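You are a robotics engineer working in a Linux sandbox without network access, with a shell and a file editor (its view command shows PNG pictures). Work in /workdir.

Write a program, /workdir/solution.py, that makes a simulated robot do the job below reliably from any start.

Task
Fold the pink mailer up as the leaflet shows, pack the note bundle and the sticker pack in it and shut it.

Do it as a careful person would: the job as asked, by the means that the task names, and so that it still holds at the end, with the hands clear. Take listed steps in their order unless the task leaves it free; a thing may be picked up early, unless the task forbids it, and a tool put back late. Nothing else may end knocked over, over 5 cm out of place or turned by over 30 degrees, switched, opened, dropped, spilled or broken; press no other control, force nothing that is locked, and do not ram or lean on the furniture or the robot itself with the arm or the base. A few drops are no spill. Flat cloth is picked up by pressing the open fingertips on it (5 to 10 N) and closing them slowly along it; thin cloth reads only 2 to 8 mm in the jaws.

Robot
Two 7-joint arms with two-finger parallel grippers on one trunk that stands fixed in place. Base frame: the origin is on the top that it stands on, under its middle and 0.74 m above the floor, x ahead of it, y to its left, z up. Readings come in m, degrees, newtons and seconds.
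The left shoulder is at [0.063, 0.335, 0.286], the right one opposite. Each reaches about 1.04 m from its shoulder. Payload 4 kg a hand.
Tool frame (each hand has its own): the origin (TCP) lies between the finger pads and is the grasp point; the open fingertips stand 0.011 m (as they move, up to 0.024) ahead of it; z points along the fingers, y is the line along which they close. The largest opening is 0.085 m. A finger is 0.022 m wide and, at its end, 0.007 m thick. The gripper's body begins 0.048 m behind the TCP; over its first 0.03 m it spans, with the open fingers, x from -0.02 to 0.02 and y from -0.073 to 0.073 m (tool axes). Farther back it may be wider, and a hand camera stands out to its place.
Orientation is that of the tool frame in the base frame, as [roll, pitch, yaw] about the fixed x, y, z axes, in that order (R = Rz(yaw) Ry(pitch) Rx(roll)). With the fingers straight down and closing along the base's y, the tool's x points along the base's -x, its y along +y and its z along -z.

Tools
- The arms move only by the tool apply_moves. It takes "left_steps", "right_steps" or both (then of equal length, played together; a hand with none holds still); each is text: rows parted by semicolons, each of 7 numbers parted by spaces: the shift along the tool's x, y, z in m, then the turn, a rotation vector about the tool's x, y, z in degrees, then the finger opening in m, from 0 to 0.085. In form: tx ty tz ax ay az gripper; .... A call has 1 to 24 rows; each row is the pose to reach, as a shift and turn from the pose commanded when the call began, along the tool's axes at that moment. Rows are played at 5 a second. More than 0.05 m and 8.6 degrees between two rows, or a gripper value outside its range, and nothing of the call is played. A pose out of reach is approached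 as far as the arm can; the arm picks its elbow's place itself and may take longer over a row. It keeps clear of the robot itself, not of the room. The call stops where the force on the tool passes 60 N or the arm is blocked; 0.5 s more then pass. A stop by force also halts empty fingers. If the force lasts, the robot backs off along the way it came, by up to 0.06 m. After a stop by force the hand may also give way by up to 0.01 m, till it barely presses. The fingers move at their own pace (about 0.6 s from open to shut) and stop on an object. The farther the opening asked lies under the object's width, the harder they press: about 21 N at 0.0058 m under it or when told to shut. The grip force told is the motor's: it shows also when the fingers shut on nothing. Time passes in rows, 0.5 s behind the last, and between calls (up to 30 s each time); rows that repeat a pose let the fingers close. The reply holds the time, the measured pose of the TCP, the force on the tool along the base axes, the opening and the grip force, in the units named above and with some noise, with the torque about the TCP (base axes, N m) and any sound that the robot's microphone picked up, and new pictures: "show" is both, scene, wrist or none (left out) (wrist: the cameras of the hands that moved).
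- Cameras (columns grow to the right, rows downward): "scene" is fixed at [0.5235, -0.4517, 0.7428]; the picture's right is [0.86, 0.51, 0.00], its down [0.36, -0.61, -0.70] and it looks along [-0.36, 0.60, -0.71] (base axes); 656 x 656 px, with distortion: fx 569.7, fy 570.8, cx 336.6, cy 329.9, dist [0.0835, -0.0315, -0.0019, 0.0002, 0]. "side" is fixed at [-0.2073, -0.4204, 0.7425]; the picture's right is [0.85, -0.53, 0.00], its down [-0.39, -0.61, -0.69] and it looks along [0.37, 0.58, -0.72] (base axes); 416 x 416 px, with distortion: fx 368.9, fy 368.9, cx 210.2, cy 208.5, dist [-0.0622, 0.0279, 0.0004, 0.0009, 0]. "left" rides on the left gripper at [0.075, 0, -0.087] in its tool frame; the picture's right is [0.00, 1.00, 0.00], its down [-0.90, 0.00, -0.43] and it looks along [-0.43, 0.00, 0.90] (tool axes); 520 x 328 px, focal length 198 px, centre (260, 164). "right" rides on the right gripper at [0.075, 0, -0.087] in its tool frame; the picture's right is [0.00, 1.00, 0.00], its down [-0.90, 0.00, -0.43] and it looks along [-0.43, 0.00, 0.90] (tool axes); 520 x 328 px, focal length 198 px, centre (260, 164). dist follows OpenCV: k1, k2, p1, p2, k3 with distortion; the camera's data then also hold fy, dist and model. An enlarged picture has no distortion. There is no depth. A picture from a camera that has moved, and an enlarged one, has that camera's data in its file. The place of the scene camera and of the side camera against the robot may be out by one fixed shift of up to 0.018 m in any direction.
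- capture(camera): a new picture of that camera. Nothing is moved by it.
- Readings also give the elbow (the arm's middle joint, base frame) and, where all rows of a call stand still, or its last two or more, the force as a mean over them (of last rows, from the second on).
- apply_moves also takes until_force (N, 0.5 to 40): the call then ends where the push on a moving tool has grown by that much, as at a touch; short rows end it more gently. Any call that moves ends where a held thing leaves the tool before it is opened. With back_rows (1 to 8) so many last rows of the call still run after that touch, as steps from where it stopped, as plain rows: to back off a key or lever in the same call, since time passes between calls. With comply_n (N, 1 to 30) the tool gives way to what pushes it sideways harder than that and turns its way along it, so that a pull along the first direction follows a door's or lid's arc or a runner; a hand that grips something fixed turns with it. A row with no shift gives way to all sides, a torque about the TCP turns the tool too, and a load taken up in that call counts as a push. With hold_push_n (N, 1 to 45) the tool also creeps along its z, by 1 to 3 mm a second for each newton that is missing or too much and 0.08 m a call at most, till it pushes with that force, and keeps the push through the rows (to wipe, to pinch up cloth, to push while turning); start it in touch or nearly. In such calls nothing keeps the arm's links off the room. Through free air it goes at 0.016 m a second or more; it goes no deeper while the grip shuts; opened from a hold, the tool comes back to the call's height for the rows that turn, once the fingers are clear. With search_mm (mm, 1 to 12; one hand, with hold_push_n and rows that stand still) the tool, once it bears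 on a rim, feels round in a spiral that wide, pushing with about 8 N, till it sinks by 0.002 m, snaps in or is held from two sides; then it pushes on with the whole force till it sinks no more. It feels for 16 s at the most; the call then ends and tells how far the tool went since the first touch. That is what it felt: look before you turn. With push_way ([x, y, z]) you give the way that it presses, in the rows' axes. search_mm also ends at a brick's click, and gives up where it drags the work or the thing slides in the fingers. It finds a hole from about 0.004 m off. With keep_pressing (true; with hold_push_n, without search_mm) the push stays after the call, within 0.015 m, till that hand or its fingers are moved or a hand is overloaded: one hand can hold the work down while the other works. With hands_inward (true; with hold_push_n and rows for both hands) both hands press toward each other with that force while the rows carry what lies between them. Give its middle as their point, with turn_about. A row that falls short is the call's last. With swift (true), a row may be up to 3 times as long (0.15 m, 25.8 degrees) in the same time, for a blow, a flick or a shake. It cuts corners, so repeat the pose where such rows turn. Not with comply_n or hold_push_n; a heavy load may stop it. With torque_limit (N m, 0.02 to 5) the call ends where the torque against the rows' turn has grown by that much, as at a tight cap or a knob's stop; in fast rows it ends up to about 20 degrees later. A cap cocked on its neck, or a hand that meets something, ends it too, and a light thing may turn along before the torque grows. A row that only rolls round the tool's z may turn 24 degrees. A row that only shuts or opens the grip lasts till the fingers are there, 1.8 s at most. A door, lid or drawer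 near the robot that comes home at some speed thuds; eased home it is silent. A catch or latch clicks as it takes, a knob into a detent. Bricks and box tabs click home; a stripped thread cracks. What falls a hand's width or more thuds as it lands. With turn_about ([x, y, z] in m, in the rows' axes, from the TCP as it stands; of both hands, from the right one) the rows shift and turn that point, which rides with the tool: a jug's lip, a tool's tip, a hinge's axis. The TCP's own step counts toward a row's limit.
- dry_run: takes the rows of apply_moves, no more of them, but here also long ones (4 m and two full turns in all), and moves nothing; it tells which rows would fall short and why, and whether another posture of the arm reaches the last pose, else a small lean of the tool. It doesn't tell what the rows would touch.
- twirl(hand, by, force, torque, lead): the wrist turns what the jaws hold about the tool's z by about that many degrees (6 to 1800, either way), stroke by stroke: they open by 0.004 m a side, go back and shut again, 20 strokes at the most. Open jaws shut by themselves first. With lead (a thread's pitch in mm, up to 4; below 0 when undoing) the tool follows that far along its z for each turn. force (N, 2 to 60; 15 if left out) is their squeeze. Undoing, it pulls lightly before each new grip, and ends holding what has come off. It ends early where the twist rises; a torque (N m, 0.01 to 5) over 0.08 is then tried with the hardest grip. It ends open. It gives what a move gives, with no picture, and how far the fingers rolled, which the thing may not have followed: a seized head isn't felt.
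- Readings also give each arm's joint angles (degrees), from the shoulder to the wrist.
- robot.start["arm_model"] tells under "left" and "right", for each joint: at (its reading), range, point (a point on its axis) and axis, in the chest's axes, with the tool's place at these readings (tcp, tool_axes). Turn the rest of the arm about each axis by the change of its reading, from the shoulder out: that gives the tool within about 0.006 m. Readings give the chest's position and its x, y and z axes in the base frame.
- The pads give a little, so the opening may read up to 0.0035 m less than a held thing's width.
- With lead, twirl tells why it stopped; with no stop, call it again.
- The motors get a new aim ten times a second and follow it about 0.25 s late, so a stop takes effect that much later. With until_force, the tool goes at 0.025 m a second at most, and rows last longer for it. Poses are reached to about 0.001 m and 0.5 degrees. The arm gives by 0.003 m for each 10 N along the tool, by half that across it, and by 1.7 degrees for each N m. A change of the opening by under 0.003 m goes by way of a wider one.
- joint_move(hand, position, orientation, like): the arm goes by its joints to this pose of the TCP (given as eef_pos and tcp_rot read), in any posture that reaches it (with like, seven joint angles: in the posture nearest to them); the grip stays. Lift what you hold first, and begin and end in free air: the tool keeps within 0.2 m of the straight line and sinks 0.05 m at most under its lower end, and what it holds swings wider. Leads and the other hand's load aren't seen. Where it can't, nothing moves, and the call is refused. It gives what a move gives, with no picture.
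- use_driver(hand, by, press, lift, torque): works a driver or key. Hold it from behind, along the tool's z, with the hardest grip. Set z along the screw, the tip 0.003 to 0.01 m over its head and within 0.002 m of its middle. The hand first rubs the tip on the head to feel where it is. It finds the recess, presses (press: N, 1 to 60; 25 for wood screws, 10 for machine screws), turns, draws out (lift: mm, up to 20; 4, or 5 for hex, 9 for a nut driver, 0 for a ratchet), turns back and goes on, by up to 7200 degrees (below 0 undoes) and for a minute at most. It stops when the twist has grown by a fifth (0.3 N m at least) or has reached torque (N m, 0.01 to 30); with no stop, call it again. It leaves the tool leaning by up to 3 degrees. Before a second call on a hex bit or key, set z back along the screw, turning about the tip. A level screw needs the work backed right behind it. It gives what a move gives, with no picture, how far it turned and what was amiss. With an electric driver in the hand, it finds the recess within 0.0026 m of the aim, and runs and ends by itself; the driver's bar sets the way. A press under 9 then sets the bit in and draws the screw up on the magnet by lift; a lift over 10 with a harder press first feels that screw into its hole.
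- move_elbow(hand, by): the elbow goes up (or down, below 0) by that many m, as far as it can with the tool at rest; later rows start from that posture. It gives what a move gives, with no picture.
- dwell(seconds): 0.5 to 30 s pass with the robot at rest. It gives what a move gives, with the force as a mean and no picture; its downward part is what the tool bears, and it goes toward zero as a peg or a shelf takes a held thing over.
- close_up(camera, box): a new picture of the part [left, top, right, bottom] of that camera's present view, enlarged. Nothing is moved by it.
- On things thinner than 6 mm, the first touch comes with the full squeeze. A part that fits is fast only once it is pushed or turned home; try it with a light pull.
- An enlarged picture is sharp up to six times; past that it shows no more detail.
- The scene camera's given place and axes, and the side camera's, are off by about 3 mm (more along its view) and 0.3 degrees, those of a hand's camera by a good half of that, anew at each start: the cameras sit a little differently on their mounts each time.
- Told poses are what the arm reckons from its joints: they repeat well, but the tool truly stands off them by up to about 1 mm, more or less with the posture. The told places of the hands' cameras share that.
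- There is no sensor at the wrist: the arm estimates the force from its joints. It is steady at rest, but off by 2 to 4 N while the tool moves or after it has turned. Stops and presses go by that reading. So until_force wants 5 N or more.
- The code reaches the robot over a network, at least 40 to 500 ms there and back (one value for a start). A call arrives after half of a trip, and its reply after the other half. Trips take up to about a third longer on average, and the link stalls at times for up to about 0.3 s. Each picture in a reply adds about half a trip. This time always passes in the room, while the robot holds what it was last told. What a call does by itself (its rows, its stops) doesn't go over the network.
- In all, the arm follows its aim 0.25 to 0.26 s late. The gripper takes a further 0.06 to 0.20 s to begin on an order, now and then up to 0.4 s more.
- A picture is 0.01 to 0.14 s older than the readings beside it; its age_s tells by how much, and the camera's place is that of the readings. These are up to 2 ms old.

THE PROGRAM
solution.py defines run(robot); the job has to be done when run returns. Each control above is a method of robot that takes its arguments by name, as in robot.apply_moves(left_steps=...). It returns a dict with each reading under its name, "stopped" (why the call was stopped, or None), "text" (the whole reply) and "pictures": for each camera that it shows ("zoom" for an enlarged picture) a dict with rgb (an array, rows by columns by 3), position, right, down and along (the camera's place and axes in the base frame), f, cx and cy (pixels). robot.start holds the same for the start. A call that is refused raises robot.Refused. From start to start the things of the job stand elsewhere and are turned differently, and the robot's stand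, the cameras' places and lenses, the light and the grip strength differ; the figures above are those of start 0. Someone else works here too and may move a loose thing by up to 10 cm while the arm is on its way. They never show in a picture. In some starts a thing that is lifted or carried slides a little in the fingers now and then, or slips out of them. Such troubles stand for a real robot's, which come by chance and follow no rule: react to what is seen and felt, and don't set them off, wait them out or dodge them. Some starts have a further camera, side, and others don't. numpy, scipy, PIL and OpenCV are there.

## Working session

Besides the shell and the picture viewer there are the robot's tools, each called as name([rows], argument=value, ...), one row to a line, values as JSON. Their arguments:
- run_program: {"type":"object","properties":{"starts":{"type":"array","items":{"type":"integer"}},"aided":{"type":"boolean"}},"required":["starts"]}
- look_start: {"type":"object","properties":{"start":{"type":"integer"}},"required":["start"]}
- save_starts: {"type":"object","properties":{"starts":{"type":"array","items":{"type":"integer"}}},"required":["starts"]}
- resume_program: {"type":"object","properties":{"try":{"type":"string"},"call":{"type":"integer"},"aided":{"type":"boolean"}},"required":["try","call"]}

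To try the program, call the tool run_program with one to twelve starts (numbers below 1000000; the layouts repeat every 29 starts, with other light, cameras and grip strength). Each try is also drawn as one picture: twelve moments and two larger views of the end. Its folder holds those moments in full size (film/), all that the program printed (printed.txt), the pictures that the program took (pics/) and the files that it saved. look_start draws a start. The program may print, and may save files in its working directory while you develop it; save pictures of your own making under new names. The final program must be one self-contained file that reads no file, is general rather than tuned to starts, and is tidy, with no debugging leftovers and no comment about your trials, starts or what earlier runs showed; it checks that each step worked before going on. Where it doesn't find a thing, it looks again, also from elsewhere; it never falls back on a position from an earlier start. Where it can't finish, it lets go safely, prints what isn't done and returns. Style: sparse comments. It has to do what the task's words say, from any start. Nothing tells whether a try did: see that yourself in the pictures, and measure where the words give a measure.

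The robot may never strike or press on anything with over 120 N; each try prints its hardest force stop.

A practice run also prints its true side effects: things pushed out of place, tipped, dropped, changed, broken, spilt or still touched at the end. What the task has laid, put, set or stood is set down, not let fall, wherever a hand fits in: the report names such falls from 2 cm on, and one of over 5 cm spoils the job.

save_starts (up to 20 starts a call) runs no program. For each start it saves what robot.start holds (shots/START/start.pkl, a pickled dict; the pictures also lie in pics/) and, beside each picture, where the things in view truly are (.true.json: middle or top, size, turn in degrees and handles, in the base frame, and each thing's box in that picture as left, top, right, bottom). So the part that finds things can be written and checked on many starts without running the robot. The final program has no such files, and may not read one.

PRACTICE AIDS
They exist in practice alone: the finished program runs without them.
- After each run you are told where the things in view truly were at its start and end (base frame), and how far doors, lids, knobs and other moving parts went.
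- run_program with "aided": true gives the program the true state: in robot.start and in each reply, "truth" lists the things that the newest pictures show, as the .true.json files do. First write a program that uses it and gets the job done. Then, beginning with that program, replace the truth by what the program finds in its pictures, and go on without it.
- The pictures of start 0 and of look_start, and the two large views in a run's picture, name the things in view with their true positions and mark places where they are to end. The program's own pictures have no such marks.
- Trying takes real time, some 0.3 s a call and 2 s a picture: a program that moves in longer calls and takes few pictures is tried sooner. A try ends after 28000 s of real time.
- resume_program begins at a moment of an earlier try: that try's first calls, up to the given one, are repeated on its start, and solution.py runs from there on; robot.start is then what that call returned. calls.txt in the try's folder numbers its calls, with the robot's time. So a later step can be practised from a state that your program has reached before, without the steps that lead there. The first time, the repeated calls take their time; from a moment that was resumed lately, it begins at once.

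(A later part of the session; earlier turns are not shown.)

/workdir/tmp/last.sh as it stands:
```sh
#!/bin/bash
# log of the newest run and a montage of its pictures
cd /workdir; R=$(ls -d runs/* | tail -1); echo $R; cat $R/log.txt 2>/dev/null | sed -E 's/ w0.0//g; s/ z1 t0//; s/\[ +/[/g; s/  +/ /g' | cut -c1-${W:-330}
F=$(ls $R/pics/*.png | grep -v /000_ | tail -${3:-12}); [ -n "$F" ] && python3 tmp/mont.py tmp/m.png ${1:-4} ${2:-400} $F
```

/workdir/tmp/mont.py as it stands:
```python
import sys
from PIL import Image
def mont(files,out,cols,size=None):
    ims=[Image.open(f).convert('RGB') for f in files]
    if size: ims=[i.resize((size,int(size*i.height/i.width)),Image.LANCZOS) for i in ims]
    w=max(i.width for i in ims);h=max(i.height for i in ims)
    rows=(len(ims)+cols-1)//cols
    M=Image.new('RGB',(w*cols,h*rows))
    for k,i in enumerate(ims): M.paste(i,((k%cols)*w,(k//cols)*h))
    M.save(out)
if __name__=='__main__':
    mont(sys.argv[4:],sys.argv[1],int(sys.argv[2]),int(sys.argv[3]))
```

```bash
cd /workdir; W=250 tmp/last.sh 2 700 6
```

```text
runs/039_start57
129 [199 -2 8] w0 [8 -7 0] front=84 back=77 fe+=86 be+=88 o+=0 r+=1 i+=33 (224.8 1.0 89.8)
130 [194 -1 16] w0 [6 -7 -2] front=84 back=77 fe+=86 be+=88 o+=2 r+=2 i+=38 (224.8 0.9 89.8)
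131 [180 0 37] w0 [9 -7 0] front=84 back=77 fe+=86 be+=88 o+=7 r+=6 i+=49 (224.9 0.9 89.8)
132 [162 0 53] w0 [8 -7 0] front=84 back=77 fe+=86 be+=88 o+=14 r+=9 i+=59 (224.9 0.9 89.8)
133 [141 0 67] w8 [7 -9 0] front=84 back=77 fe+=86 be+=88 o+=25 r+=12 i+=69 (224.9 1.0 89.8)
134 [114 -1 65] w36 [8 -8 -1] front=84 back=77 fe+=86 be+=88 o+=48 r+=12 i+=84 (224.9 1.0 89.8)
135 [99 0 54] w54 [8 -9 0] front=84 back=77 fe+=86 be+=88 o+=59 r+=11 i+=93 (224.9 1.0 89.8)
136 [91 0 52] w54 [9 -8 1] front=84 back=77 fe+=86 be+=88 o+=64 r+=10 i+=95 (224.9 1.0 89.8)
137 [83 0 50] w52 [8 -7 0] front=84 back=77 fe+=86 be+=89 o+=66 r+=10 i+=98 (224.9 1.0 89.8)
138 [77 0 49] w43 [6 -8 1] front=84 back=77 fe+=88 be+=89 o+=81 r+=8 i+=96 (224.9 1.0 89.8)
139 [73 0 50] w37 [11 -8 -2] front=84 back=77 fe+=102 be+=95 o+=92 r+=7 i+=92 (224.9 1.0 89.8)
140 [72 0 47] w34 [9 -7 2] front=84 back=77 fe+=110 be+=99 o+=92 r+=9 i+=100 (224.9 1.0 89.8)
 >> 16 ['stopped in row 1 (left hand): the held thing left the tool; the commanded pose is now the measured one']
144 [73 1 44] w33 [8 -10 0] front=84 back=77 fe+=90 be+=90 o+=90 r+=9 i+=108 (224.9 0.5 89.7)
145 [74 1 41] w30 [8 -7 -1] front=84 back=76 fe+=90 be+=90 o+=90 r+=9 i+=116 (224.8 -0.0 89.7)
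146 [74 1 39] w28 [8 -7 0] front=84 back=77 fe+=90 be+=90 o+=90 r+=10 i+=122 (224.8 -0.0 89.7)
 >> 20 ['stopped in row 1 (left hand): the held thing left the tool; the commanded pose is now the measured one']
148 [75 0 32] w26 [4 -9 3] front=84 back=77 fe+=90 be+=90 o+=90 r+=23 i+=120 (224.8 1.0 89.7)
151 [77 0 27] w21 [5 -6 10] front=84 back=78 fe+=90 be+=90 o+=90 r+=36 i+=120 (224.8 1.0 89.7)
152 [81 0 20] w12 [5 -7 6] front=84 back=79 fe+=90 be+=90 o+=90 r+=49 i+=122 (224.8 1.0 89.7)
```

View /workdir/tmp/m.png

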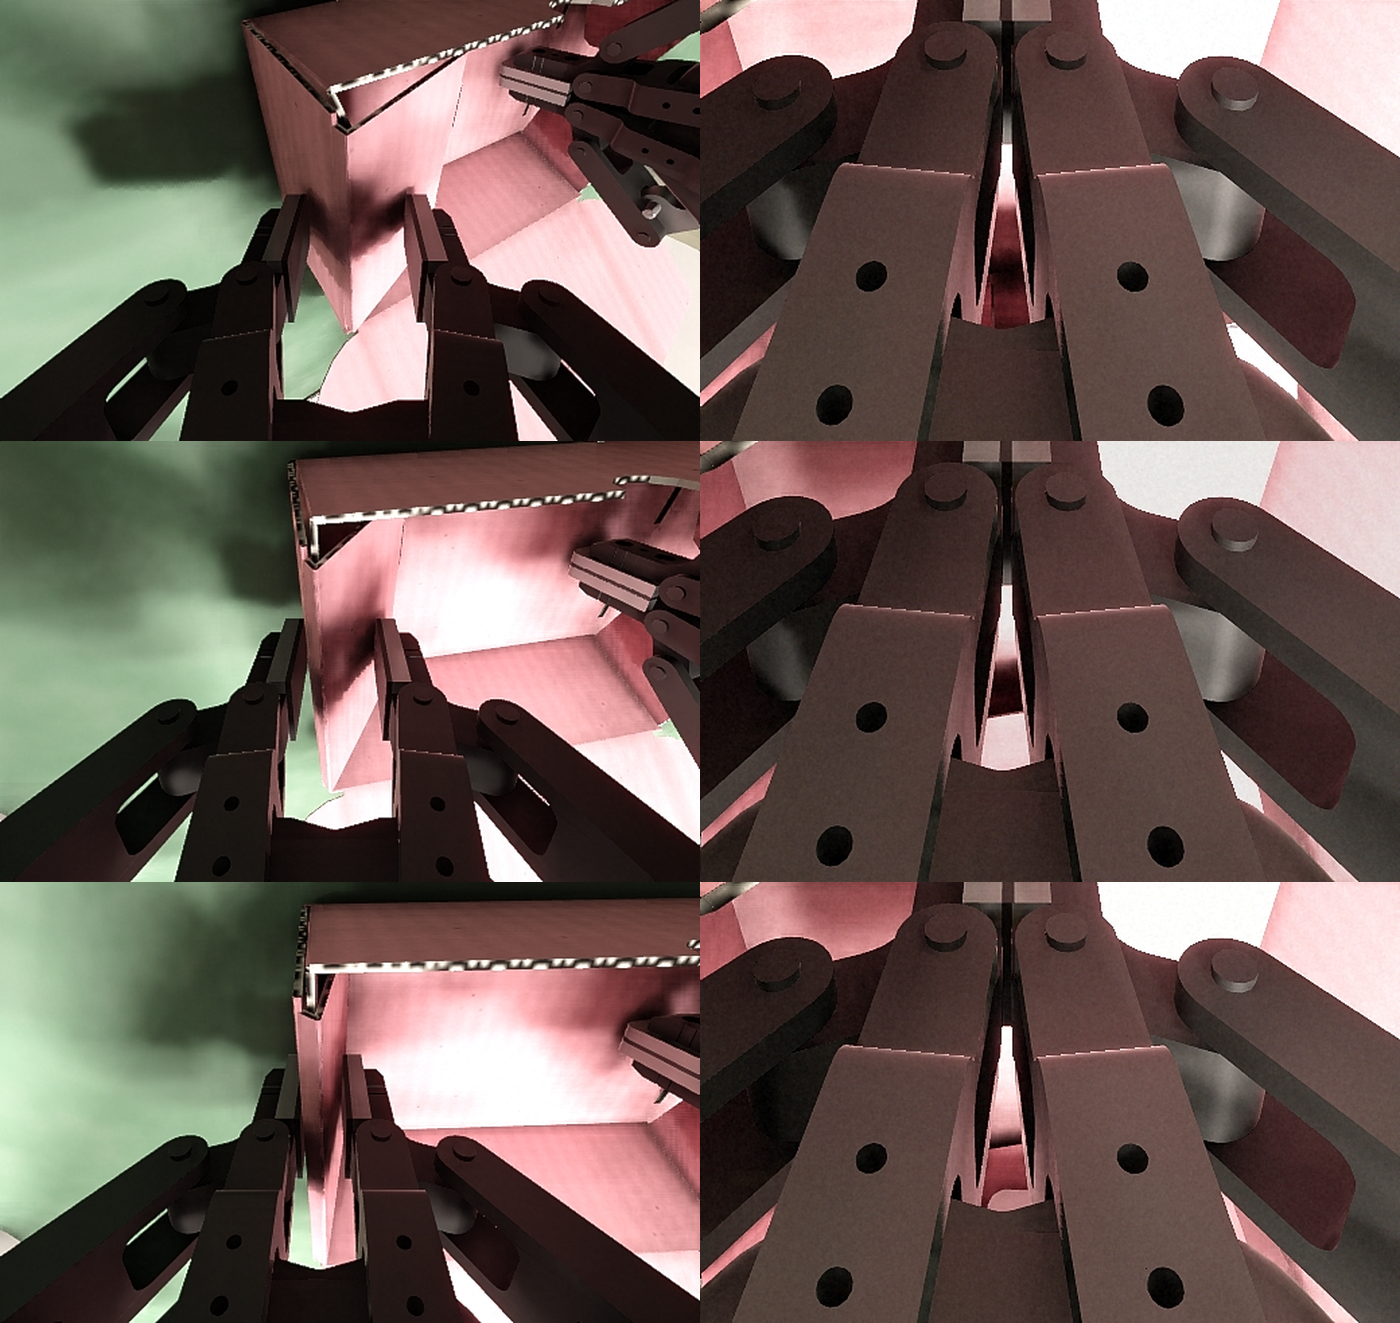

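```bash
cd /workdir && ls && wc -l src/* && cat mk.sh && cat src/10_math.py src/20_body.py src/30_card.py
```

```text
exp
mk.sh
old
pics
runs
shots
solution.py
src
start0
tmp
  124 src/10_math.py
   84 src/20_body.py
   88 src/30_card.py
  179 src/40_arms.py
  178 src/60_paths.py
   78 src/65_choose.py
  322 src/70_job.py
   79 src/dev.py
 1132 total
#!/bin/bash
cd /workdir; cat src/[0-8]*.py src/dev.py "$@" > solution.py
import re
from functools import partial
from itertools import permutations, product
from typing import NamedTuple

import cv2
import numpy as np
from scipy.spatial.distance import cdist
from scipy.spatial.transform import Rotation

HANDS = ('left', 'right')
OTHER = {'left': 'right', 'right': 'left'}
SIGN = {'left': 1, 'right': -1}
X, Y, Z = np.eye(3)
MM = 0.001


class Trouble(Exception):
    """An attempt at a step went wrong."""


class Stuck(Exception):
    """The job cannot go on."""


def unit(v):
    v = np.asarray(v, float)
    return v / np.linalg.norm(v)


def cos(deg):
    return np.cos(np.radians(deg))


def sin(deg):
    return np.sin(np.radians(deg))


def wrap(deg):
    return (np.asarray(deg) + 180) % 360 - 180


def heading(v):
    return float(np.degrees(np.arctan2(v[1], v[0])))


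def rot(axis, deg):
    x, y, z = unit(axis)
    k = np.array([[0, -z, y], [z, 0, -x], [-y, x, 0]])
    return np.eye(3) + sin(deg) * k + (1 - cos(deg)) * k @ k


def upright(azimuth, lean=(0, 0)):
    """Tool axes with the fingers down, the camera toward azimuth and the wrist leaning by so many degrees in x, y."""
    c, s = cos(azimuth), sin(azimuth)
    R = np.array([[c, s, 0], [s, -c, 0], [0, 0, -1.0]])
    angle = np.hypot(*lean)
    return rot([-lean[1], lean[0], 0], angle) @ R if angle > 1e-6 else R


def azimuth_and_lean(R):
    up = -R[:, 2]
    lean = up[:2] / (np.hypot(*up[:2]) + 1e-12) * np.degrees(np.arccos(np.clip(up[2], -1, 1)))
    return -heading(upright(0, lean).T @ R[:, 0]), lean


def tip_ahead(width):
    """How far the fingertips stand ahead of the TCP at this opening."""
    return float(np.sqrt(0.0571 ** 2 - (width / 2 - 0.0053) ** 2) - 0.0326)


class Pose(NamedTuple):
    p: np.ndarray
    R: np.ndarray
    width: float

    @property
    def tip(self):
        return self.p + self.R[:, 2] * tip_ahead(self.width)

    def shifted(self, by):
        return self._replace(p=self.p + by)

    def raised(self, mm):
        return self.shifted(Z * mm * MM)

    def backed(self, mm):
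        return self.shifted(-self.R[:, 2] * mm * MM)

    def opened(self, mm):
        return self._replace(width=mm * MM)

    def pressing(self, newtons):
        """The aim at which the arm's give makes it press straight down with this force."""
        return self.shifted(self.R @ (np.array([0.15, 0.15, 0.3]) * MM * (self.R.T @ -Z) * newtons))


class Frame(NamedTuple):
    """A place on the table. Points in it are given in mm."""
    x: float
    y: float
    yaw: float

    def at(self, points):
        return np.asarray(points, float) * MM @ rot(Z, self.yaw).T + [self.x, self.y, 0]

    def local(self, points):
        return (np.asarray(points) - [self.x, self.y, 0]) @ rot(Z, self.yaw) / MM

    def within(self, x, y, yaw):
        return Frame(*self.at((x, y, 0))[:2], self.yaw + yaw)

    def offset(self, other, radius=150):
        """How far, in mm, points at this radius may lie from their places in the other frame."""
        return np.hypot(self.x - other.x, self.y - other.y) / MM + radius * np.radians(abs(wrap(self.yaw - other.yaw)))

    def pose(self, tip, azimuth, lean=(0, 0), width=0):
        R = rot(Z, self.yaw) @ upright(azimuth, lean)
        return Pose(self.at(tip) - R[:, 2] * tip_ahead(width * MM), R, width * MM)


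TABLE = Frame(0, 0, 0)


# ---------------------------------------------------------------- the robot's body

UPPER_ARM, FOREARM, WRIST = 0.4208, 0.3143, 0.3095
SHOULDER = {hand: np.array([0.06, 0.33 * SIGN[hand], 0.2857]) for hand in HANDS}
CAMERA_AT = np.array([0.075, 0.0, -0.087])
CAMERA_AXES = np.array([[0, 1, 0], [-0.902, 0, -0.431], [-0.431, 0, 0.902]]).T
HAND_BALLS = MM * np.array([
    [0, 20, -72, 22], [0, -20, -72, 22], [0, 0, -125, 42], [0, 0, -165, 46], [0, 0, -210, 46], [0, 0, -260, 48],
    [0, 0, -310, 60], [-40, 0, -95, 20], [-40, 0, -112, 20], [81, 0, -100, 23], [52, 0, -110, 14],
    [58, 27, -154, 25], [58, -27, -154, 25], [58, 0, -154, 25]])


def chain(a, b, radius, count):
    return np.c_[np.linspace(a, b, count), np.full(count, radius)]


POST = np.vstack([chain([0, 0, 0.02], [0, 0, 0.06], 0.052, 3), chain([0, 0, 0.12], [-0.16, 0, 0.6], 0.025, 16)]
                 + [chain([-0.08, y, 0.108], [0.058, y, 0.108], 0.019, 8) for y in (-0.017, 0.017)])


def posture(hand, pose):
    """The elbow's place, the last joint's angle and the margin (degrees) left to the elbow's and wrist's limits."""
    w = pose.p - WRIST * pose.R[:, 2] - SHOULDER[hand]
    d = np.clip(np.linalg.norm(w), 0.15, UPPER_ARM + FOREARM - 0.001)
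    n = unit(w)
    along = (UPPER_ARM ** 2 - FOREARM ** 2 + d * d) / (2 * d)
    elbow = along * n + np.sqrt(UPPER_ARM ** 2 - along ** 2) * unit(Z - n * n[2] + 1e-9)
    fore = unit(n * d - elbow)
    bend = np.degrees(np.arccos(fore @ elbow / UPPER_ARM))
    flex = np.degrees(np.arccos(np.clip(fore @ pose.R[:, 2], -1, 1)))
    roll = SIGN[hand] * -heading(pose.R.T @ fore)
    return elbow + SHOULDER[hand], roll, min(144 - bend, bend - 25, 115 - flex, flex - 12)


def carried(balls, pose):
    return np.c_[balls[:, :3] @ pose.R.T + pose.p, balls[:, 3]]


def hand_balls(pose):
    half, tip = pose.width / 2, tip_ahead(pose.width)
    pivot = np.array([0, half + 0.018, tip - 0.053, 0.015])
    knuckle = np.array([0, 0.046 + 0.2 * half, -0.062 - 0.35 * half, 0.019])
    finger = np.array([[0, half + 0.001, tip - 0.011, 0.011], [0, half + 0.002, tip - 0.029, 0.012],
                       pivot, (pivot + knuckle) / 2, knuckle])
    return carried(np.vstack([finger, finger * [1, -1, 1, 1], HAND_BALLS]), pose)


def moving_balls(hand, pose):
    return np.vstack([hand_balls(pose), chain(pose.p - WRIST * pose.R[:, 2], posture(hand, pose)[0], 0.055, 7)])


def pedestal(hand):
    return chain(SHOULDER[hand] * [1, 1, 0], SHOULDER[hand], 0.055, 7)


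def arm_balls(hand, pose):
    return np.vstack([moving_balls(hand, pose), chain(SHOULDER[hand], posture(hand, pose)[0], 0.065, 8)])


FIXTURES = np.vstack([POST, pedestal('left'), pedestal('right')])


def gap(a, b):
    if not len(a) or not len(b):
        return 1.0
    return float((cdist(a[:, :3], b[:, :3]) - a[:, 3:] - b[:, 3]).min())


def comfort(hand, path):
    """Above 0 where a hand can follow these poses clear of its limits and the robot; 1 is ample."""
    _, rolls, margins = zip(*(posture(hand, pose) for pose in path))
    rolls = np.degrees(np.unwrap(np.radians(rolls)))
    room = min(gap(hand_balls(pose), FIXTURES) for pose in path)
    return min(min(margins) / 8, (168 - np.abs(rolls).max()) / 25, (room - 0.004) / 0.025, 1.0)


def sprawl(path):
    """How far the hand strays low down beyond the cleared part of the table, where other things may stand."""
    balls = np.vstack([hand_balls(pose) for pose in path])
    x, y, z, r = balls[balls[:, 2] - balls[:, 3] < 0.27].T
    return float(np.max([x + r - 0.40 - 0.3 * z, -0.07 - x + r, np.abs(y) + r - 0.39 - 2 * np.maximum(z - r - 0.13, 0)],
                        initial=0.0))


# ---------------------------------------------------------------- the mailer
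# Its frame: x along the front wall, y toward the lid, mm. A side is +1 or -1, the sign of x.

THICK = 1.6
SIDES = ((-1, 'left'), (1, 'right'))


class Panel(NamedTuple):
    parent: object
    outward: tuple
    hinge: float
    outline: np.ndarray


def _panels():
    def both(half):
        return np.array(half + [(-x, y) for x, y in reversed(half)], float)

    notch = [(10 * cos(a), -112.3 + 10 * sin(a)) for a in (0, 35, 70)]
    corner = [(53.3 + 20 * cos(a), 252.5 + 20 * sin(a)) for a in (0, 30, 60, 90)]
    panels = {
        'base': Panel(None, (0, 0), 0, both([(85.7, -56), (85.7, 56)])),
        'front': Panel('base', (0, -1), 56, both([(83.5, -56), (83.5, -112.3)] + notch)),
        'back': Panel('base', (0, 1), 56, both([(83.5, 56), (83.5, 112.9)])),
        'lid': Panel('back', (0, 1), 112.9, both([(77.5, 112.9), (77.5, 222.4)])),
        'flap': Panel('lid', (0, 1), 222.4, both([(73.3, 222.4)] + corner))}
    ear = np.array([(83.5, 57.5), (130.5, 57.5), (134.5, 61.5), (134.5, 95.5), (110, 109.3), (83.5, 111.3)])
    wing = np.array([(77.5, 114), (90, 117), (100, 123), (110, 134), (126, 161), (126, 199), (77.5, 217)])
    for s in (1, -1):
        def across(half):
            return both([(y, x) for x, y in half])[:, ::-1] * [s, 1]

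        panels['front ear', s] = Panel('front', (s, 0), 83.5, ear * [s, -1])
        panels['back ear', s] = Panel('back', (s, 0), 83.5, ear * [s, 1])
        panels['wing', s] = Panel('lid', (s, 0), 77.5, wing * [s, 1])
        panels['outer', s] = Panel('base', (s, 0), 85.7, across([(85.7, 56.3), (142.8, 56.3)]))
        panels['rim', s] = Panel(('outer', s), (s, 0), 142.8, across([(142.8, 54), (147.6, 54)]))
        panels['inner', s] = Panel(('rim', s), (s, 0), 147.6, across([(147.6, 53.5), (201.7, 50.5)]))
    return panels


PANELS = _panels()


def placements(angles):
    """For each panel, the turn and shift that take it from the flat blank to where these crease angles put it."""
    placed = {'base': (np.eye(3), Z * THICK / 2)}
    for name, panel in PANELS.items():
        if panel.parent:
            out = np.array([*panel.outward, 0.0])
            turn = rot([out[1], -out[0], 0], angles.get(name, 0.0))
            R, t = placed[panel.parent]
            placed[name] = (R @ turn, t + R @ (out - turn @ out) * panel.hinge)
    return placed


def on_panel(placement, points):
    R, t = placement
    return np.asarray(points, float) @ R[:, :2].T + t


def _dots(outline, step=12.0):
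    rim = [np.linspace(a, b, int(np.linalg.norm(b - a) / step) + 1, endpoint=False)
           for a, b in zip(outline, np.roll(outline, -1, 0))]
    low, high = outline.min(0), outline.max(0)
    grid = product(np.arange(low[0] + step, high[0], step), np.arange(low[1] + step, high[1], step))
    return np.vstack(rim + [p for p in grid if cv2.pointPolygonTest(outline.astype(np.float32), p, False) > 0])


DOTS = {name: _dots(panel.outline) for name, panel in PANELS.items()}


def card_balls(frame, angles, names=PANELS):
    placed = placements(angles)
    points = frame.at(np.vstack([on_panel(placed[name], DOTS[name]) for name in names]))
    return np.c_[points, np.full(len(points), 0.001)]


ITEMS = {'note bundle': (86, 49), 'sticker pack': (60, 44)}
ITEM_HEIGHT = 17


def item_balls(name, place):
    x, y = np.array(ITEMS[name]) / 2 - 7
    points = place.at([(*p, ITEM_HEIGHT / 2) for p in product(np.linspace(-x, x, 5), (-y, 0, y))])
    return np.c_[points, np.full(len(points), 0.009)]
```

```bash
cd /workdir && cat src/40_arms.py
```

```text
# ---------------------------------------------------------------- moving the arms

def mirrored(x, y, z, azimuth):
    return {hand: TABLE.pose((x, y * SIGN[hand], z), azimuth * SIGN[hand], width=85) for hand in HANDS}


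REST = mirrored(280, 150, 210, 90)
AWAY = mirrored(330, 320, 240, 60)
FAR = mirrored(270, 520, 260, 40)
SURVEY = [mirrored(310, 190, 300, 10), mirrored(310, 190, 300, 110)]
LOAD = chain((-0.03, 0, 0.01), (0.03, 0, 0.01), 0.024, 4)


def blend(a, b, f):
    turn = Rotation.from_matrix(a.R.T @ b.R).as_rotvec()
    return Pose(a.p + f * (b.p - a.p), a.R @ Rotation.from_rotvec(f * turn).as_matrix(),
                a.width + f * (b.width - a.width))


def rows_between(a, b, step=0.045):
    turn = np.degrees(np.arccos(np.clip((np.trace(a.R.T @ b.R) - 1) / 2, -1, 1)))
    return max(np.linalg.norm(b.p - a.p) / step, turn / 8.2)


def swing(hand, a, b, roll, height, bulge, straight):
    """Rows that lift the fingertips to a height, go straight or round the shoulder and come down on b."""
    ends = []
    for pose, joint in ((a, roll), (b, posture(hand, b)[1])):
        azimuth, lean = azimuth_and_lean(pose.R)
        w = pose.p - WRIST * pose.R[:, 2] - SHOULDER[hand]
        unwound = heading(w) - SIGN[hand] * joint
        ends.append([heading(w), np.hypot(*w[:2]), max(height, pose.tip[2]), unwound + wrap(azimuth - unwound),
                     *lean, pose.width, 180 * len(ends)])
    way = [a]
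    for bearing, radius, level, azimuth, lx, ly, width, phase in np.linspace(*ends, 25):
        R = upright(azimuth, (lx, ly))
        wrist = SHOULDER[hand] + (radius + bulge * sin(phase)) * np.array([cos(bearing), sin(bearing), 0])
        pose = Pose(a.p + (b.p - a.p) * phase / 180 + X * bulge * sin(phase) if straight else wrist + WRIST * R[:, 2], R, width)
        way.append(pose.shifted(Z * (level - pose.tip[2])))
    way.append(b)
    cost = np.cumsum([0] + [rows_between(p, q) + 1e-9 for p, q in zip(way, way[1:])])
    marks = np.interp(np.linspace(0, cost[-1], int(cost[-1] * 1.02) + 2)[1:], cost, np.arange(len(way)))
    return [blend(way[int(m)], way[min(int(m) + 1, len(way) - 1)], m % 1) for m in marks]


def lack_of_room(gaps):
    """By how much a way comes nearer to something than 2 cm, or than its own ends are."""
    return np.clip(min(gaps[0], gaps[-1]) - 0.002, -0.008, 0.02) - min(gaps)


class Arms:
    def __init__(self, robot):
        self.robot = robot
        self.reading = robot.start
        self.aim = {hand: self.measured(hand) for hand in HANDS}
        self.laden = None
        self.clicks = 0

    def measured(self, hand):
        R = Rotation.from_euler('xyz', self.reading[hand + '_tcp_rot'], degrees=True).as_matrix()
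        return Pose(np.array(self.reading[hand + '_eef_pos']), R, float(np.clip(self.reading[hand + '_width'], 0, 0.085)))

    def force(self, hand):
        return np.array(self.reading[hand + '_wrist_force'])

    def resync(self, hands):
        for hand in hands:
            self.aim[hand] = self.measured(hand)._replace(width=self.aim[hand].width)

    def _play(self, rows, **options):
        for hand, poses in rows.items():
            p, R, _ = self.aim[hand]
            options[hand + '_steps'] = '; '.join(' '.join('%.5f' % v for v in (
                *R.T @ (pose.p - p), *Rotation.from_matrix(R.T @ pose.R).as_rotvec(degrees=True),
                np.clip(pose.width, 0, 0.085))) for pose in poses)
        self.reading = self.robot.apply_moves(**options)
        stop = self.reading['stopped']
        done = len(next(iter(rows.values())))
        if stop:
            told = re.search(r'in row (\d+)', self.reading['text'])
            done = min(done, int(told.group(1))) if told else done
        for hand, poses in rows.items():
            self.aim[hand] = poses[done - 1]
        if stop:
            self.resync(HANDS)
        self.clicks += self.reading['text'].partition('heard:')[2].partition('\n')[0].count('click')
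        return done, stop

    def _rows(self, paths, step):
        rows = {hand: [self.aim[hand]] for hand in paths}
        for i in range(max(map(len, paths.values()))):
            legs = {hand: (rows[hand][-1], path[min(i, len(path) - 1)]) for hand, path in paths.items()}
            count = max(int(rows_between(a, b, step * MM) - 1e-6) + 1 for a, b in legs.values())
            for hand, (a, b) in legs.items():
                rows[hand] += [blend(a, b, (k + 1) / count) for k in range(count)]
        return {hand: poses[1:] for hand, poses in rows.items()}

    def move(self, paths, step=45, hold=0, **options):
        """Lead the hands through their poses in step with each other, by step mm a row; tells whether a touch ended it."""
        rows = self._rows({hand: [path] if isinstance(path, Pose) else path for hand, path in paths.items()}, step)
        rows = {hand: poses + poses[-1:] * hold for hand, poses in rows.items()}
        stops = 0
        while any(rows.values()):
            still = {hand: [pose] for hand, pose in self.aim.items()}
            done, stop = self._play({hand: poses[:24] for hand, poses in rows.items()}, **options)
            if stop and 'left the tool' in str(stop) and stops < 8:
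                # Card that springs off a pad stops the call and slackens both hands.
                stops += 1
                rows = self._rows({**still, **{hand: poses[done - 1:] for hand, poses in rows.items()}}, step)
            elif stop and 'until_force' in options:
                return True
            elif stop:
                raise Trouble('a move was stopped: %s' % stop)
            else:
                rows = {hand: poses[done:] for hand, poses in rows.items()}
        return False

    def grip(self, widths, hold=1):
        self.move({hand: self.aim[hand].opened(mm) for hand, mm in widths.items()}, hold=hold)

    def route(self, hand, start, goal, obstacles, floor, laden=False):
        """The first swing that keeps clear, or else the clearest one, with its lack of room."""
        roll = self.reading[hand + '_joint angles'][6] if start is self.aim[hand] else posture(hand, start)[1]
        routes = []
        laden = laden or hand == self.laden
        load = LOAD if laden else LOAD[:0]
        for height, bulge in product((0.0, 0.07, 0.12, 0.18, 0.25), (0, 0.05, 0.1, 0.15) if laden else (0, 0.1)):
            rows = swing(hand, start, goal, roll, max(height, floor), bulge, laden)
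            balls = [np.vstack([moving_balls(hand, pose), carried(load, pose)]) for pose in [start] + rows]
            balls = [b for ends in zip(balls, balls[1:]) for b in np.linspace(*ends, 4, endpoint=False)] + balls[-1:]
            lack = max(lack_of_room([gap(b, group) for b in balls]) for group in obstacles)
            routes.append((max(lack, -MM * min(posture(hand, pose)[2] for pose in rows), 0), rows))
            if routes[-1][0] == 0:
                break
        return min(routes, key=lambda route: route[0])

    def _plans(self, goals, obstacles, floor):
        """Ways to the goals, each with its lack of room: together, in turn, or with one hand stepping aside first."""
        def in_turn(*legs):
            at, lack, moves = dict(self.aim), 0.0, []
            for hand, goal in legs:
                other = arm_balls(OTHER[hand], at[OTHER[hand]])
                route = self.route(hand, at[hand], goal, obstacles + [other], floor)
                at[hand], lack = goal, max(lack, route[0])
                moves.append({hand: route[1]})
            return lack, moves

        if len(goals) == 2:
            lacks, ways = zip(*(self.route(hand, self.aim[hand], goals[hand], obstacles, floor) for hand in HANDS))
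            spare = [max(map(len, ways)) - len(way) for way in ways]
            for waits in ((0, 0), spare, (spare[0] + 6, 0), (0, spare[1] + 6)):
                left, right = ([self.aim[hand]] * (wait + 1) + way for hand, wait, way in zip(HANDS, waits, ways))
                gaps = [gap(arm_balls('left', left[min(i, len(left) - 1)]), arm_balls('right', right[min(i, len(right) - 1)]))
                        for i in range(max(len(left), len(right)))]
                yield max(*lacks, lack_of_room(gaps)), [{'left': left[1:], 'right': right[1:]}]
        for order in permutations(goals.items()):
            yield in_turn(*order)
        ends = {**self.aim, **goals}
        for hand in HANDS:
            yield in_turn((hand, AWAY[hand]), (OTHER[hand], ends[OTHER[hand]]), (hand, ends[hand]))
        for out, back in product(permutations(AWAY.items()), permutations(ends.items())):
            yield in_turn(*out, *back)

    def travel(self, goals, obstacles, floor):
        best = (np.inf, [])
        for plan in self._plans(goals, [FIXTURES] + obstacles, floor):
            best = min(best, plan, key=lambda p: p[0] + 0.001 * len(p[1]))
            if best[0] <= 0.003:
                break
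        if best[0] > 0.008:
            raise Trouble('there is no clear way for the hands')
        for paths in best[1]:
            self.move(paths)
        self.resync(goals)
        for hand, goal in goals.items():
            if rows_between(self.aim[hand], goal, 0.012) > 0.6:
                raise Trouble('the %s hand fell short of its place' % hand)
```

```bash
cd /workdir && cat src/60_paths.py src/65_choose.py
```

```text
# ---------------------------------------------------------------- finger paths

FRONT_SPOT = Frame(0.185, 0.07, -31)
BACK_SPOT = Frame(0.19, 0.05, -15)
WORK_SPOT = Frame(0.225, 0.0, 90)
FLAT_LANE = [Frame(0.115, -0.02, -75), Frame(0.13, 0.02, -52), Frame(0.195, 0.02, 0), Frame(0.21, 0.02, 60)]
RAISED_LANE = [Frame(0.19, 0.08, 25), Frame(0.25, 0.07, 62)]
PAD = 11
WALL_REST = 90


def nudge(frame, outward, across, away, z, lean=0, sideways=0):
    """Shut fingers whose inner tip edge stands so far away along outward, leaning outward and sideways."""
    out = np.array(outward, float)
    side = np.abs(out[::-1])
    tip = out * (away + PAD * cos(lean)) + side * across
    return frame.pose((*tip, z - PAD * sin(lean) + 6.5 * abs(sin(sideways))), heading(out), out * lean + side * sideways)


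def edge_lift(finger, hinge, length, top=50, bite=4):
    """Press on the cut edge of a flat panel and carry it up by friction; then drop back under the raised edge."""
    edge, radius = hinge + length, length - bite
    lift = [finger(edge + 5, -0.8)] + [finger(edge - bite, -0.8)] * 2
    lift += [finger(hinge + radius * cos(a), radius * sin(a)) for a in (5, *range(10, top + 1, 10))]
    return finger(edge + 7, 12), lift, [finger(edge + 5, 40), finger(edge + 5, 2), finger(edge - 4, 2)]


def front_wall_paths(frame, across, sideways):
    def finger(away, z, lean=0):
        return nudge(frame, (0, -1), across, away, z, lean, sideways)

    def at(a):
        return finger(56 + 42 * cos(a), 42 * sin(a), min(30, a / 3))

    fold = [at(a) for a in range(28, 149, 10)]
    return (*edge_lift(finger, 56, 56.3), fold, [at(a) for a in (145, 130, 115, 105, 97, 90, 80, 70)] + [finger(85, 75, 20)])


def back_wall_paths(frame):
    def finger(away, z, lean=0):
        return nudge(frame, (0, 1), 0, away, z, lean, 8)

    def at(a):
        return finger(57 + 42 * cos(a), 42 * sin(a), 35)

    scoop = [finger(262, 12, 10), finger(256, 28, 22)]
    scoop += [finger(away, z, 35) for away, z in ((240, 55), (205, 95), (165, 118), (127, 120), (96, 96), (73, 54))]
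    return (*edge_lift(finger, 222.4, 50), scoop + [at(a) for a in (90, 100, 110, 120, 130, 140)] + [finger(21, 21, 30)],
            [at(a) for a in (138, 125, 110, 95, 80)] + [finger(130, 45, 35), finger(170, 60, 35)])


def front_ear_paths(frame, side):
    def finger(x, y):
        return frame.pose((side * x, -y, 9), -90, (side * 20, -12))

    fold = [finger(*v) for v in ((124, 64), (122, 48), (115, 33), (105, 23), (93, 17), (80, 14), (67, 15), (58, 19), (50, 27))]
    return finger(122, 92), fold, [finger(x, 25) for x in (65, 100)] + [finger(125, 10)]


def back_ear_paths(frame, side):
    """The hand leans out of the way of the lid's wing and meets the ear low down, so that the wall stays up."""
    def finger(x, y, outward, forward):
        return frame.pose((side * x, y, 3.6 + PAD * sin(outward) + 6.5 * sin(forward)), 90 - side * 90,
                          (side * outward, -forward))

    behind = [finger(*v) for v in ((150, 20, 22, 22), (160, 60, 25, 33), (158, 100, 25, 38), (134, 100, 25, 37))]
    fold = [finger(*v) for v in ((134, 80, 25, 33), (134, 62, 25, 31), (131, 48, 24, 29), (124, 36, 22, 26), (114, 27, 19, 23),
                                 (104, 21, 15, 21), (94, 18, 12, 20), (80, 17, 11, 18), (66, 20, 11, 17), (57, 26, 11, 15),
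                                 (52, 33, 11, 15))]
    return behind, fold, [finger(x, 25, 11, 15) for x in (80, 102)] + [finger(125, 20, 11, 15)]


def squaring_path(frame, side):
    """Dab both ears in; then stroke down their sloping top edges, which draws the back and front walls upright."""
    dabs = [(118, -22, 70), (118, -22, 30), (84, -22, 30), (102, -22, 30), (116, 20, 30), (84, 24, 30), (102, 24, 30), (102, 30, 68)]
    strokes = [(86, y, z) for y, z in ((30, 68), (30, 57.5), (-2, 38.5), (-2, 60), (-30, 70), (-30, 59.5), (2, 40.5), (2, 75))]
    return [frame.pose((side * x, y, z), 90 - side * 90, (0, -12)) for x, y, z in dabs + strokes]


def side_wall_paths(frame, side):
    """The leading fingertip rolls the inner wall up and over; the other one comes down outside the outer wall."""
    def finger(away, z):
        return nudge(frame, (side, 0), 0, away, z, 0, -16)

    def rolling(outer, slope, reach, lean, width=None):
        x = 85.7 + 61.9 * cos(outer) + reach * cos(slope) + 7.3 * sin(slope)
        z = 0.8 + 61.9 * sin(outer) + reach * sin(slope) - 7.3 * cos(slope)
        x, z = x + 6 * cos(lean) - 6.5 * sin(lean), max(z - 6 * sin(lean) - 6.5 * cos(lean), 7)
        width = (86.7 - x) / cos(lean) if width is None else width
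        R = rot(Y, side * lean) @ upright(-90, (0, -10 - 0.3 * lean))
        return frame.pose((side * (x + width / 2 * cos(lean)), 0, z - width / 2 * sin(lean)), *azimuth_and_lean(R), width)

    ready, lift, under = edge_lift(finger, 146, 55.7, 70)
    roll = [rolling(*v) for v in (
        (6, 42, 47, 20, 0), (15, 62, 42, 20, 0), (30, 90, 41, 20, 0),
        (42, 115, 41, 26, 16), (54, 137, 40, 32, 36), (68, 157, 38, 38, 54), (80, 171, 36, 38, 52), (87, 182, 33, 35),
        (90, 200, 31, 25), (90, 215, 31, 17), (90, 230, 34, 10), (90, 245, 38, 5), (90, 258, 41, 2))]
    return ready, lift, [under[0], rolling(0, 25, 75, 20, 0), rolling(0, 13, 68, 20, 0), rolling(0, 25, 50, 20, 0)], roll


def latch_paths(frame, side):
    """Astride the double wall and leaning far forward, the hand bears on its top with the palm."""
    def astride(y, z, lean, width):
        return frame.pose((side * (86.7 - width / 2), y, z), -90, (0, -lean), width)

    press = [astride(0, 20, 10, 12), astride(32, 29, 46, 12), astride(32, 14, 46, 10), astride(32, 3, 46, 10)]
    return press, astride(32, 3, 46, 6.4), [astride(32, z, 46, 6.4).opened(14) for z in (29, 80)]


def base_hold(frame, side):
    return frame.pose((-side * 48, -3, THICK), 90 + side * 90, (-side * 10, -9))


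def glide(a, b, lane):
    """Frames from a to b, by way of those in the lane whose turn lies between theirs."""
    vias = [frame for frame in lane if min(a.yaw, b.yaw) + 8 < frame.yaw < max(a.yaw, b.yaw) - 8]
    stops = [a, *sorted(vias, key=lambda frame: abs(frame.yaw - a.yaw)), b]
    return [Frame(*v) for p, q in zip(stops, stops[1:]) for v in np.linspace(p, q, 6, endpoint=False)] + [b]


def peg(hand, frame, play=0):
    """Shut fingers that stand on the table in an inside corner of the flat blank, leaning off their shoulder."""
    at = frame.at({'left': (-86 - play, 229 + play, 0), 'right': (115 + 1.5 * play, 118.5 + play / 2, 0)}[hand])
    out = (at - SHOULDER[hand])[:2]
    lean = unit(out) * np.interp(np.linalg.norm(out), (0.1, 0.22, 0.3, 0.38), (32, 11, 6, 0))
    corner = np.abs(upright(frame.yaw, lean)[2, :2]) @ (PAD, 6.5)
    return TABLE.pose(at / MM + Z * (corner - 0.9), frame.yaw, lean)


def item_grip(place, width, along, across, floor=0):
    """Fingers at the long sides of an item, with the wrist leaning along and across it."""
    z = floor + 4.5 + PAD * abs(sin(along)) + width / 2 * abs(sin(across))
    return place.pose((0, 0, z), 0, (along, across), width)


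def wing_grip(frame, side, gape, wing, width, lean=None):
    """Fingers astride a wing from above; gape is the lid's angle from shut."""
    R, t = placements({'back': WALL_REST, 'lid': 180 - WALL_REST - gape, ('wing', side): wing})['wing', side]
    tip = on_panel((R, t), (side * (77.5 + 29), 112.9 + 71)) + Y * max(0, gape - 82) / 4
    return frame.pose(tip, 90 - side * (90 + wing), (0, gape - 90 if lean is None else lean), width)


def rim_hold(frame):
    return frame.pose((92, 0, 58), 0, (6, -12))


def lid_fingers(frame, front_tip, width):
    return frame.pose((-25, *(front_tip + width / 2 * np.array([cos(10), sin(10)]))), 180, (0, -10), width)


def on_flap(frame, gape, flap, reach, width):
    """Open fingers over the lid, the front one so far down the flap's outer face."""
    slope = gape - flap
    clear = 0.8 + 6.5 * max(0, sin(slope + 10))
    return lid_fingers(frame, (56 - 109.5 * cos(gape) - reach * cos(slope) + clear * sin(slope),
                               57.7 + 109.5 * sin(gape) + reach * sin(slope) + clear * cos(slope)), width)


def lid_paths(frame):
    return [on_flap(frame, gape, 0, -14, 70) for gape in (60, 52, 45)], [on_flap(frame, gape, 0, -14, 70) for gape in (35, 24, 12, 1)]


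def flap_crease_paths(frame, edge_z):
    """A push on the flap's free edge buckles the lid at the flap's crease."""
    def finger(away, z):
        return nudge(frame, (0, -1), -10, away, z, 0, -14)

    z = edge_z - 13
    return finger(116, 75), [finger(108, z), finger(88, z), finger(68, max(z / 2 + 30, 60)), finger(46, 60)], [finger(75, 62), finger(105, 75)]


def tuck_paths(frame):
    """The front fingertip folds the flap under; the rear one brings the lid down and then strokes it shut."""
    tuck = [on_flap(frame, *v) for v in ((31, 55, 38, 70), (31, 75, 34, 64), (30, 95, 30, 56), (30, 115, 26, 50),
                                         (24, 114, 25, 50), (18, 108, 23, 50))]
    return tuck[0].raised(30), tuck + [lid_fingers(frame, tip, 56) for tip in ((-72, 59), (-88, 50), (-90, 47))]


# ---------------------------------------------------------------- choosing hands and places

def best_of(choices):
    choices = list(choices)
    if not choices:
        raise Trouble('no hand has room for it')
    return max(choices, key=lambda choice: choice[0])


def choose_front_wall(frame):
    """The hand that lifts the front wall, the other one's hold on the base, and the lifting paths."""
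    wall = np.vstack([card_balls(frame, {'front': a}, ['front']) for a in (110, 125, 142, 160)])
    pushes = []
    for hand, across, sideways in product(HANDS, (-25, 25, -55, 55), (0, -10, 10, -20, 20)):
        paths = front_wall_paths(frame, across, sideways)
        key = [paths[0], *paths[3][::3]]
        pushes.append((comfort(hand, key) - abs(sideways) / 50 - abs(across) / 200 - 3 * sprawl(key), hand, across, paths, key))
    best = (-np.inf,)
    for merit, hand, across, paths, key in sorted(pushes, key=lambda push: -push[0]):
        pusher = np.vstack([arm_balls(hand, pose) for pose in key])
        for x, azimuth, lx, ly in product((0.3, 1), range(0, 360, 30), (0, -15, 15), (0, 10)):
            cost = np.hypot(lx, ly) / 100
            if merit + 1 - cost > best[0]:
                hold = frame.pose((x * across, 24, THICK), azimuth, (lx, ly))
                balls = arm_balls(OTHER[hand], hold)
                ease = min(comfort(OTHER[hand], [hold]), gap(balls, pusher) / 0.03, gap(balls, wall) / 0.008)
                cost += 5 * max(0, SIGN[hand] * (hold.backed(200).p[1] - paths[0].backed(200).p[1]))
                best = best_of([best, (merit + ease - cost, hand, hold, paths)])
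    return best[1:]


def choose_carry(frames):
    """The hand that leads the blank through these frames by its front wall, and its path."""
    grips = []
    for hand, x, azimuth, lean in product(HANDS, (-30, 30, -60, 60), (0, 180), (0, -12, 12, -24, 24)):
        path = [frame.pose((x, -56.8, 26), azimuth, (lean, 0)) for frame in frames]
        grips.append((comfort(hand, [path[0].opened(36)] + path[::2]) - abs(lean) / 100 - abs(x) / 500, hand, path))
    return best_of(grips)[1:]


def sweep(frame):
    """Balls that cover the table wherever the blank and the fingers will pass."""
    flat = glide(frame, BACK_SPOT, FLAT_LANE)
    balls = [card_balls(at, {})[::2] for at in flat]
    balls += [card_balls(at, {'back': 90, 'front': 90})[::2] for at in glide(BACK_SPOT, WORK_SPOT, RAISED_LANE)]
    fingers = [(frame if frame.yaw > -40 else FRONT_SPOT).at([(x, -130, 10) for x in (-55, 0, 55)]), BACK_SPOT.at([(0, 285, 10)]),
               WORK_SPOT.at([(side * x, y, 10) for side in (1, -1) for x, y in ((215, 0), (160, 100), (125, -90))])]
    return np.vstack(balls + [np.c_[points, np.full(len(points), 0.018)] for points in fingers])


def grasps(name, place, targets, around):
    """Ways to move an item, best first: the hand, its poses at the item and at a target, and the other hand's place.

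    A target is a place, the lean across it, its floor's height, what stands around it and a cost.
    """
    def ease(hand, pose, near):
        opened = pose.opened(width + 24)
        return min(comfort(hand, [opened, opened.raised(50)]), gap(hand_balls(opened), near) / 0.012,
                   gap(arm_balls(hand, pose), waiting[hand][-1][1]) / 0.03) - 3 * sprawl([opened])

    width = ITEMS[name][1]
    waiting = {hand: [(spot[OTHER[hand]], arm_balls(OTHER[hand], spot[OTHER[hand]])) for spot in (AWAY, FAR)] for hand in HANDS}
    ways = []
    for hand, along, turn in product(HANDS, (0, 12, -12, 21, -21, 30, -30), (0, 180)):
        picks = [(item_grip(place.within(0, 0, turn), width, along, across), abs(across) / 30) for across in (0, -7, 7, -14, 14)]
        merit, pick = best_of((ease(hand, pose, around) - cost - abs(along) / 100, pose) for pose, cost in picks)
        best = (-1.5 - merit,)
        for target, across, floor, near, cost in targets:
            if 1 - cost > best[0]:
                put = item_grip(target, width, along, across, floor)
                best = best_of([best, (ease(hand, put, near) - cost - rows_between(pick, put, 1) / 200, put)])
        if len(best) > 1:
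            ways.append((merit + best[0] + min(merit, best[0]), hand, pick, best[1]))
    for _, hand, pick, put in sorted(ways, key=lambda way: -way[0]):
        arm = np.vstack([arm_balls(hand, pose) for pose in (pick.raised(50), put.raised(50))])
        yield hand, pick, put, best_of((min(gap(arm, balls), 0.05), pose) for pose, balls in waiting[hand])[1]
```

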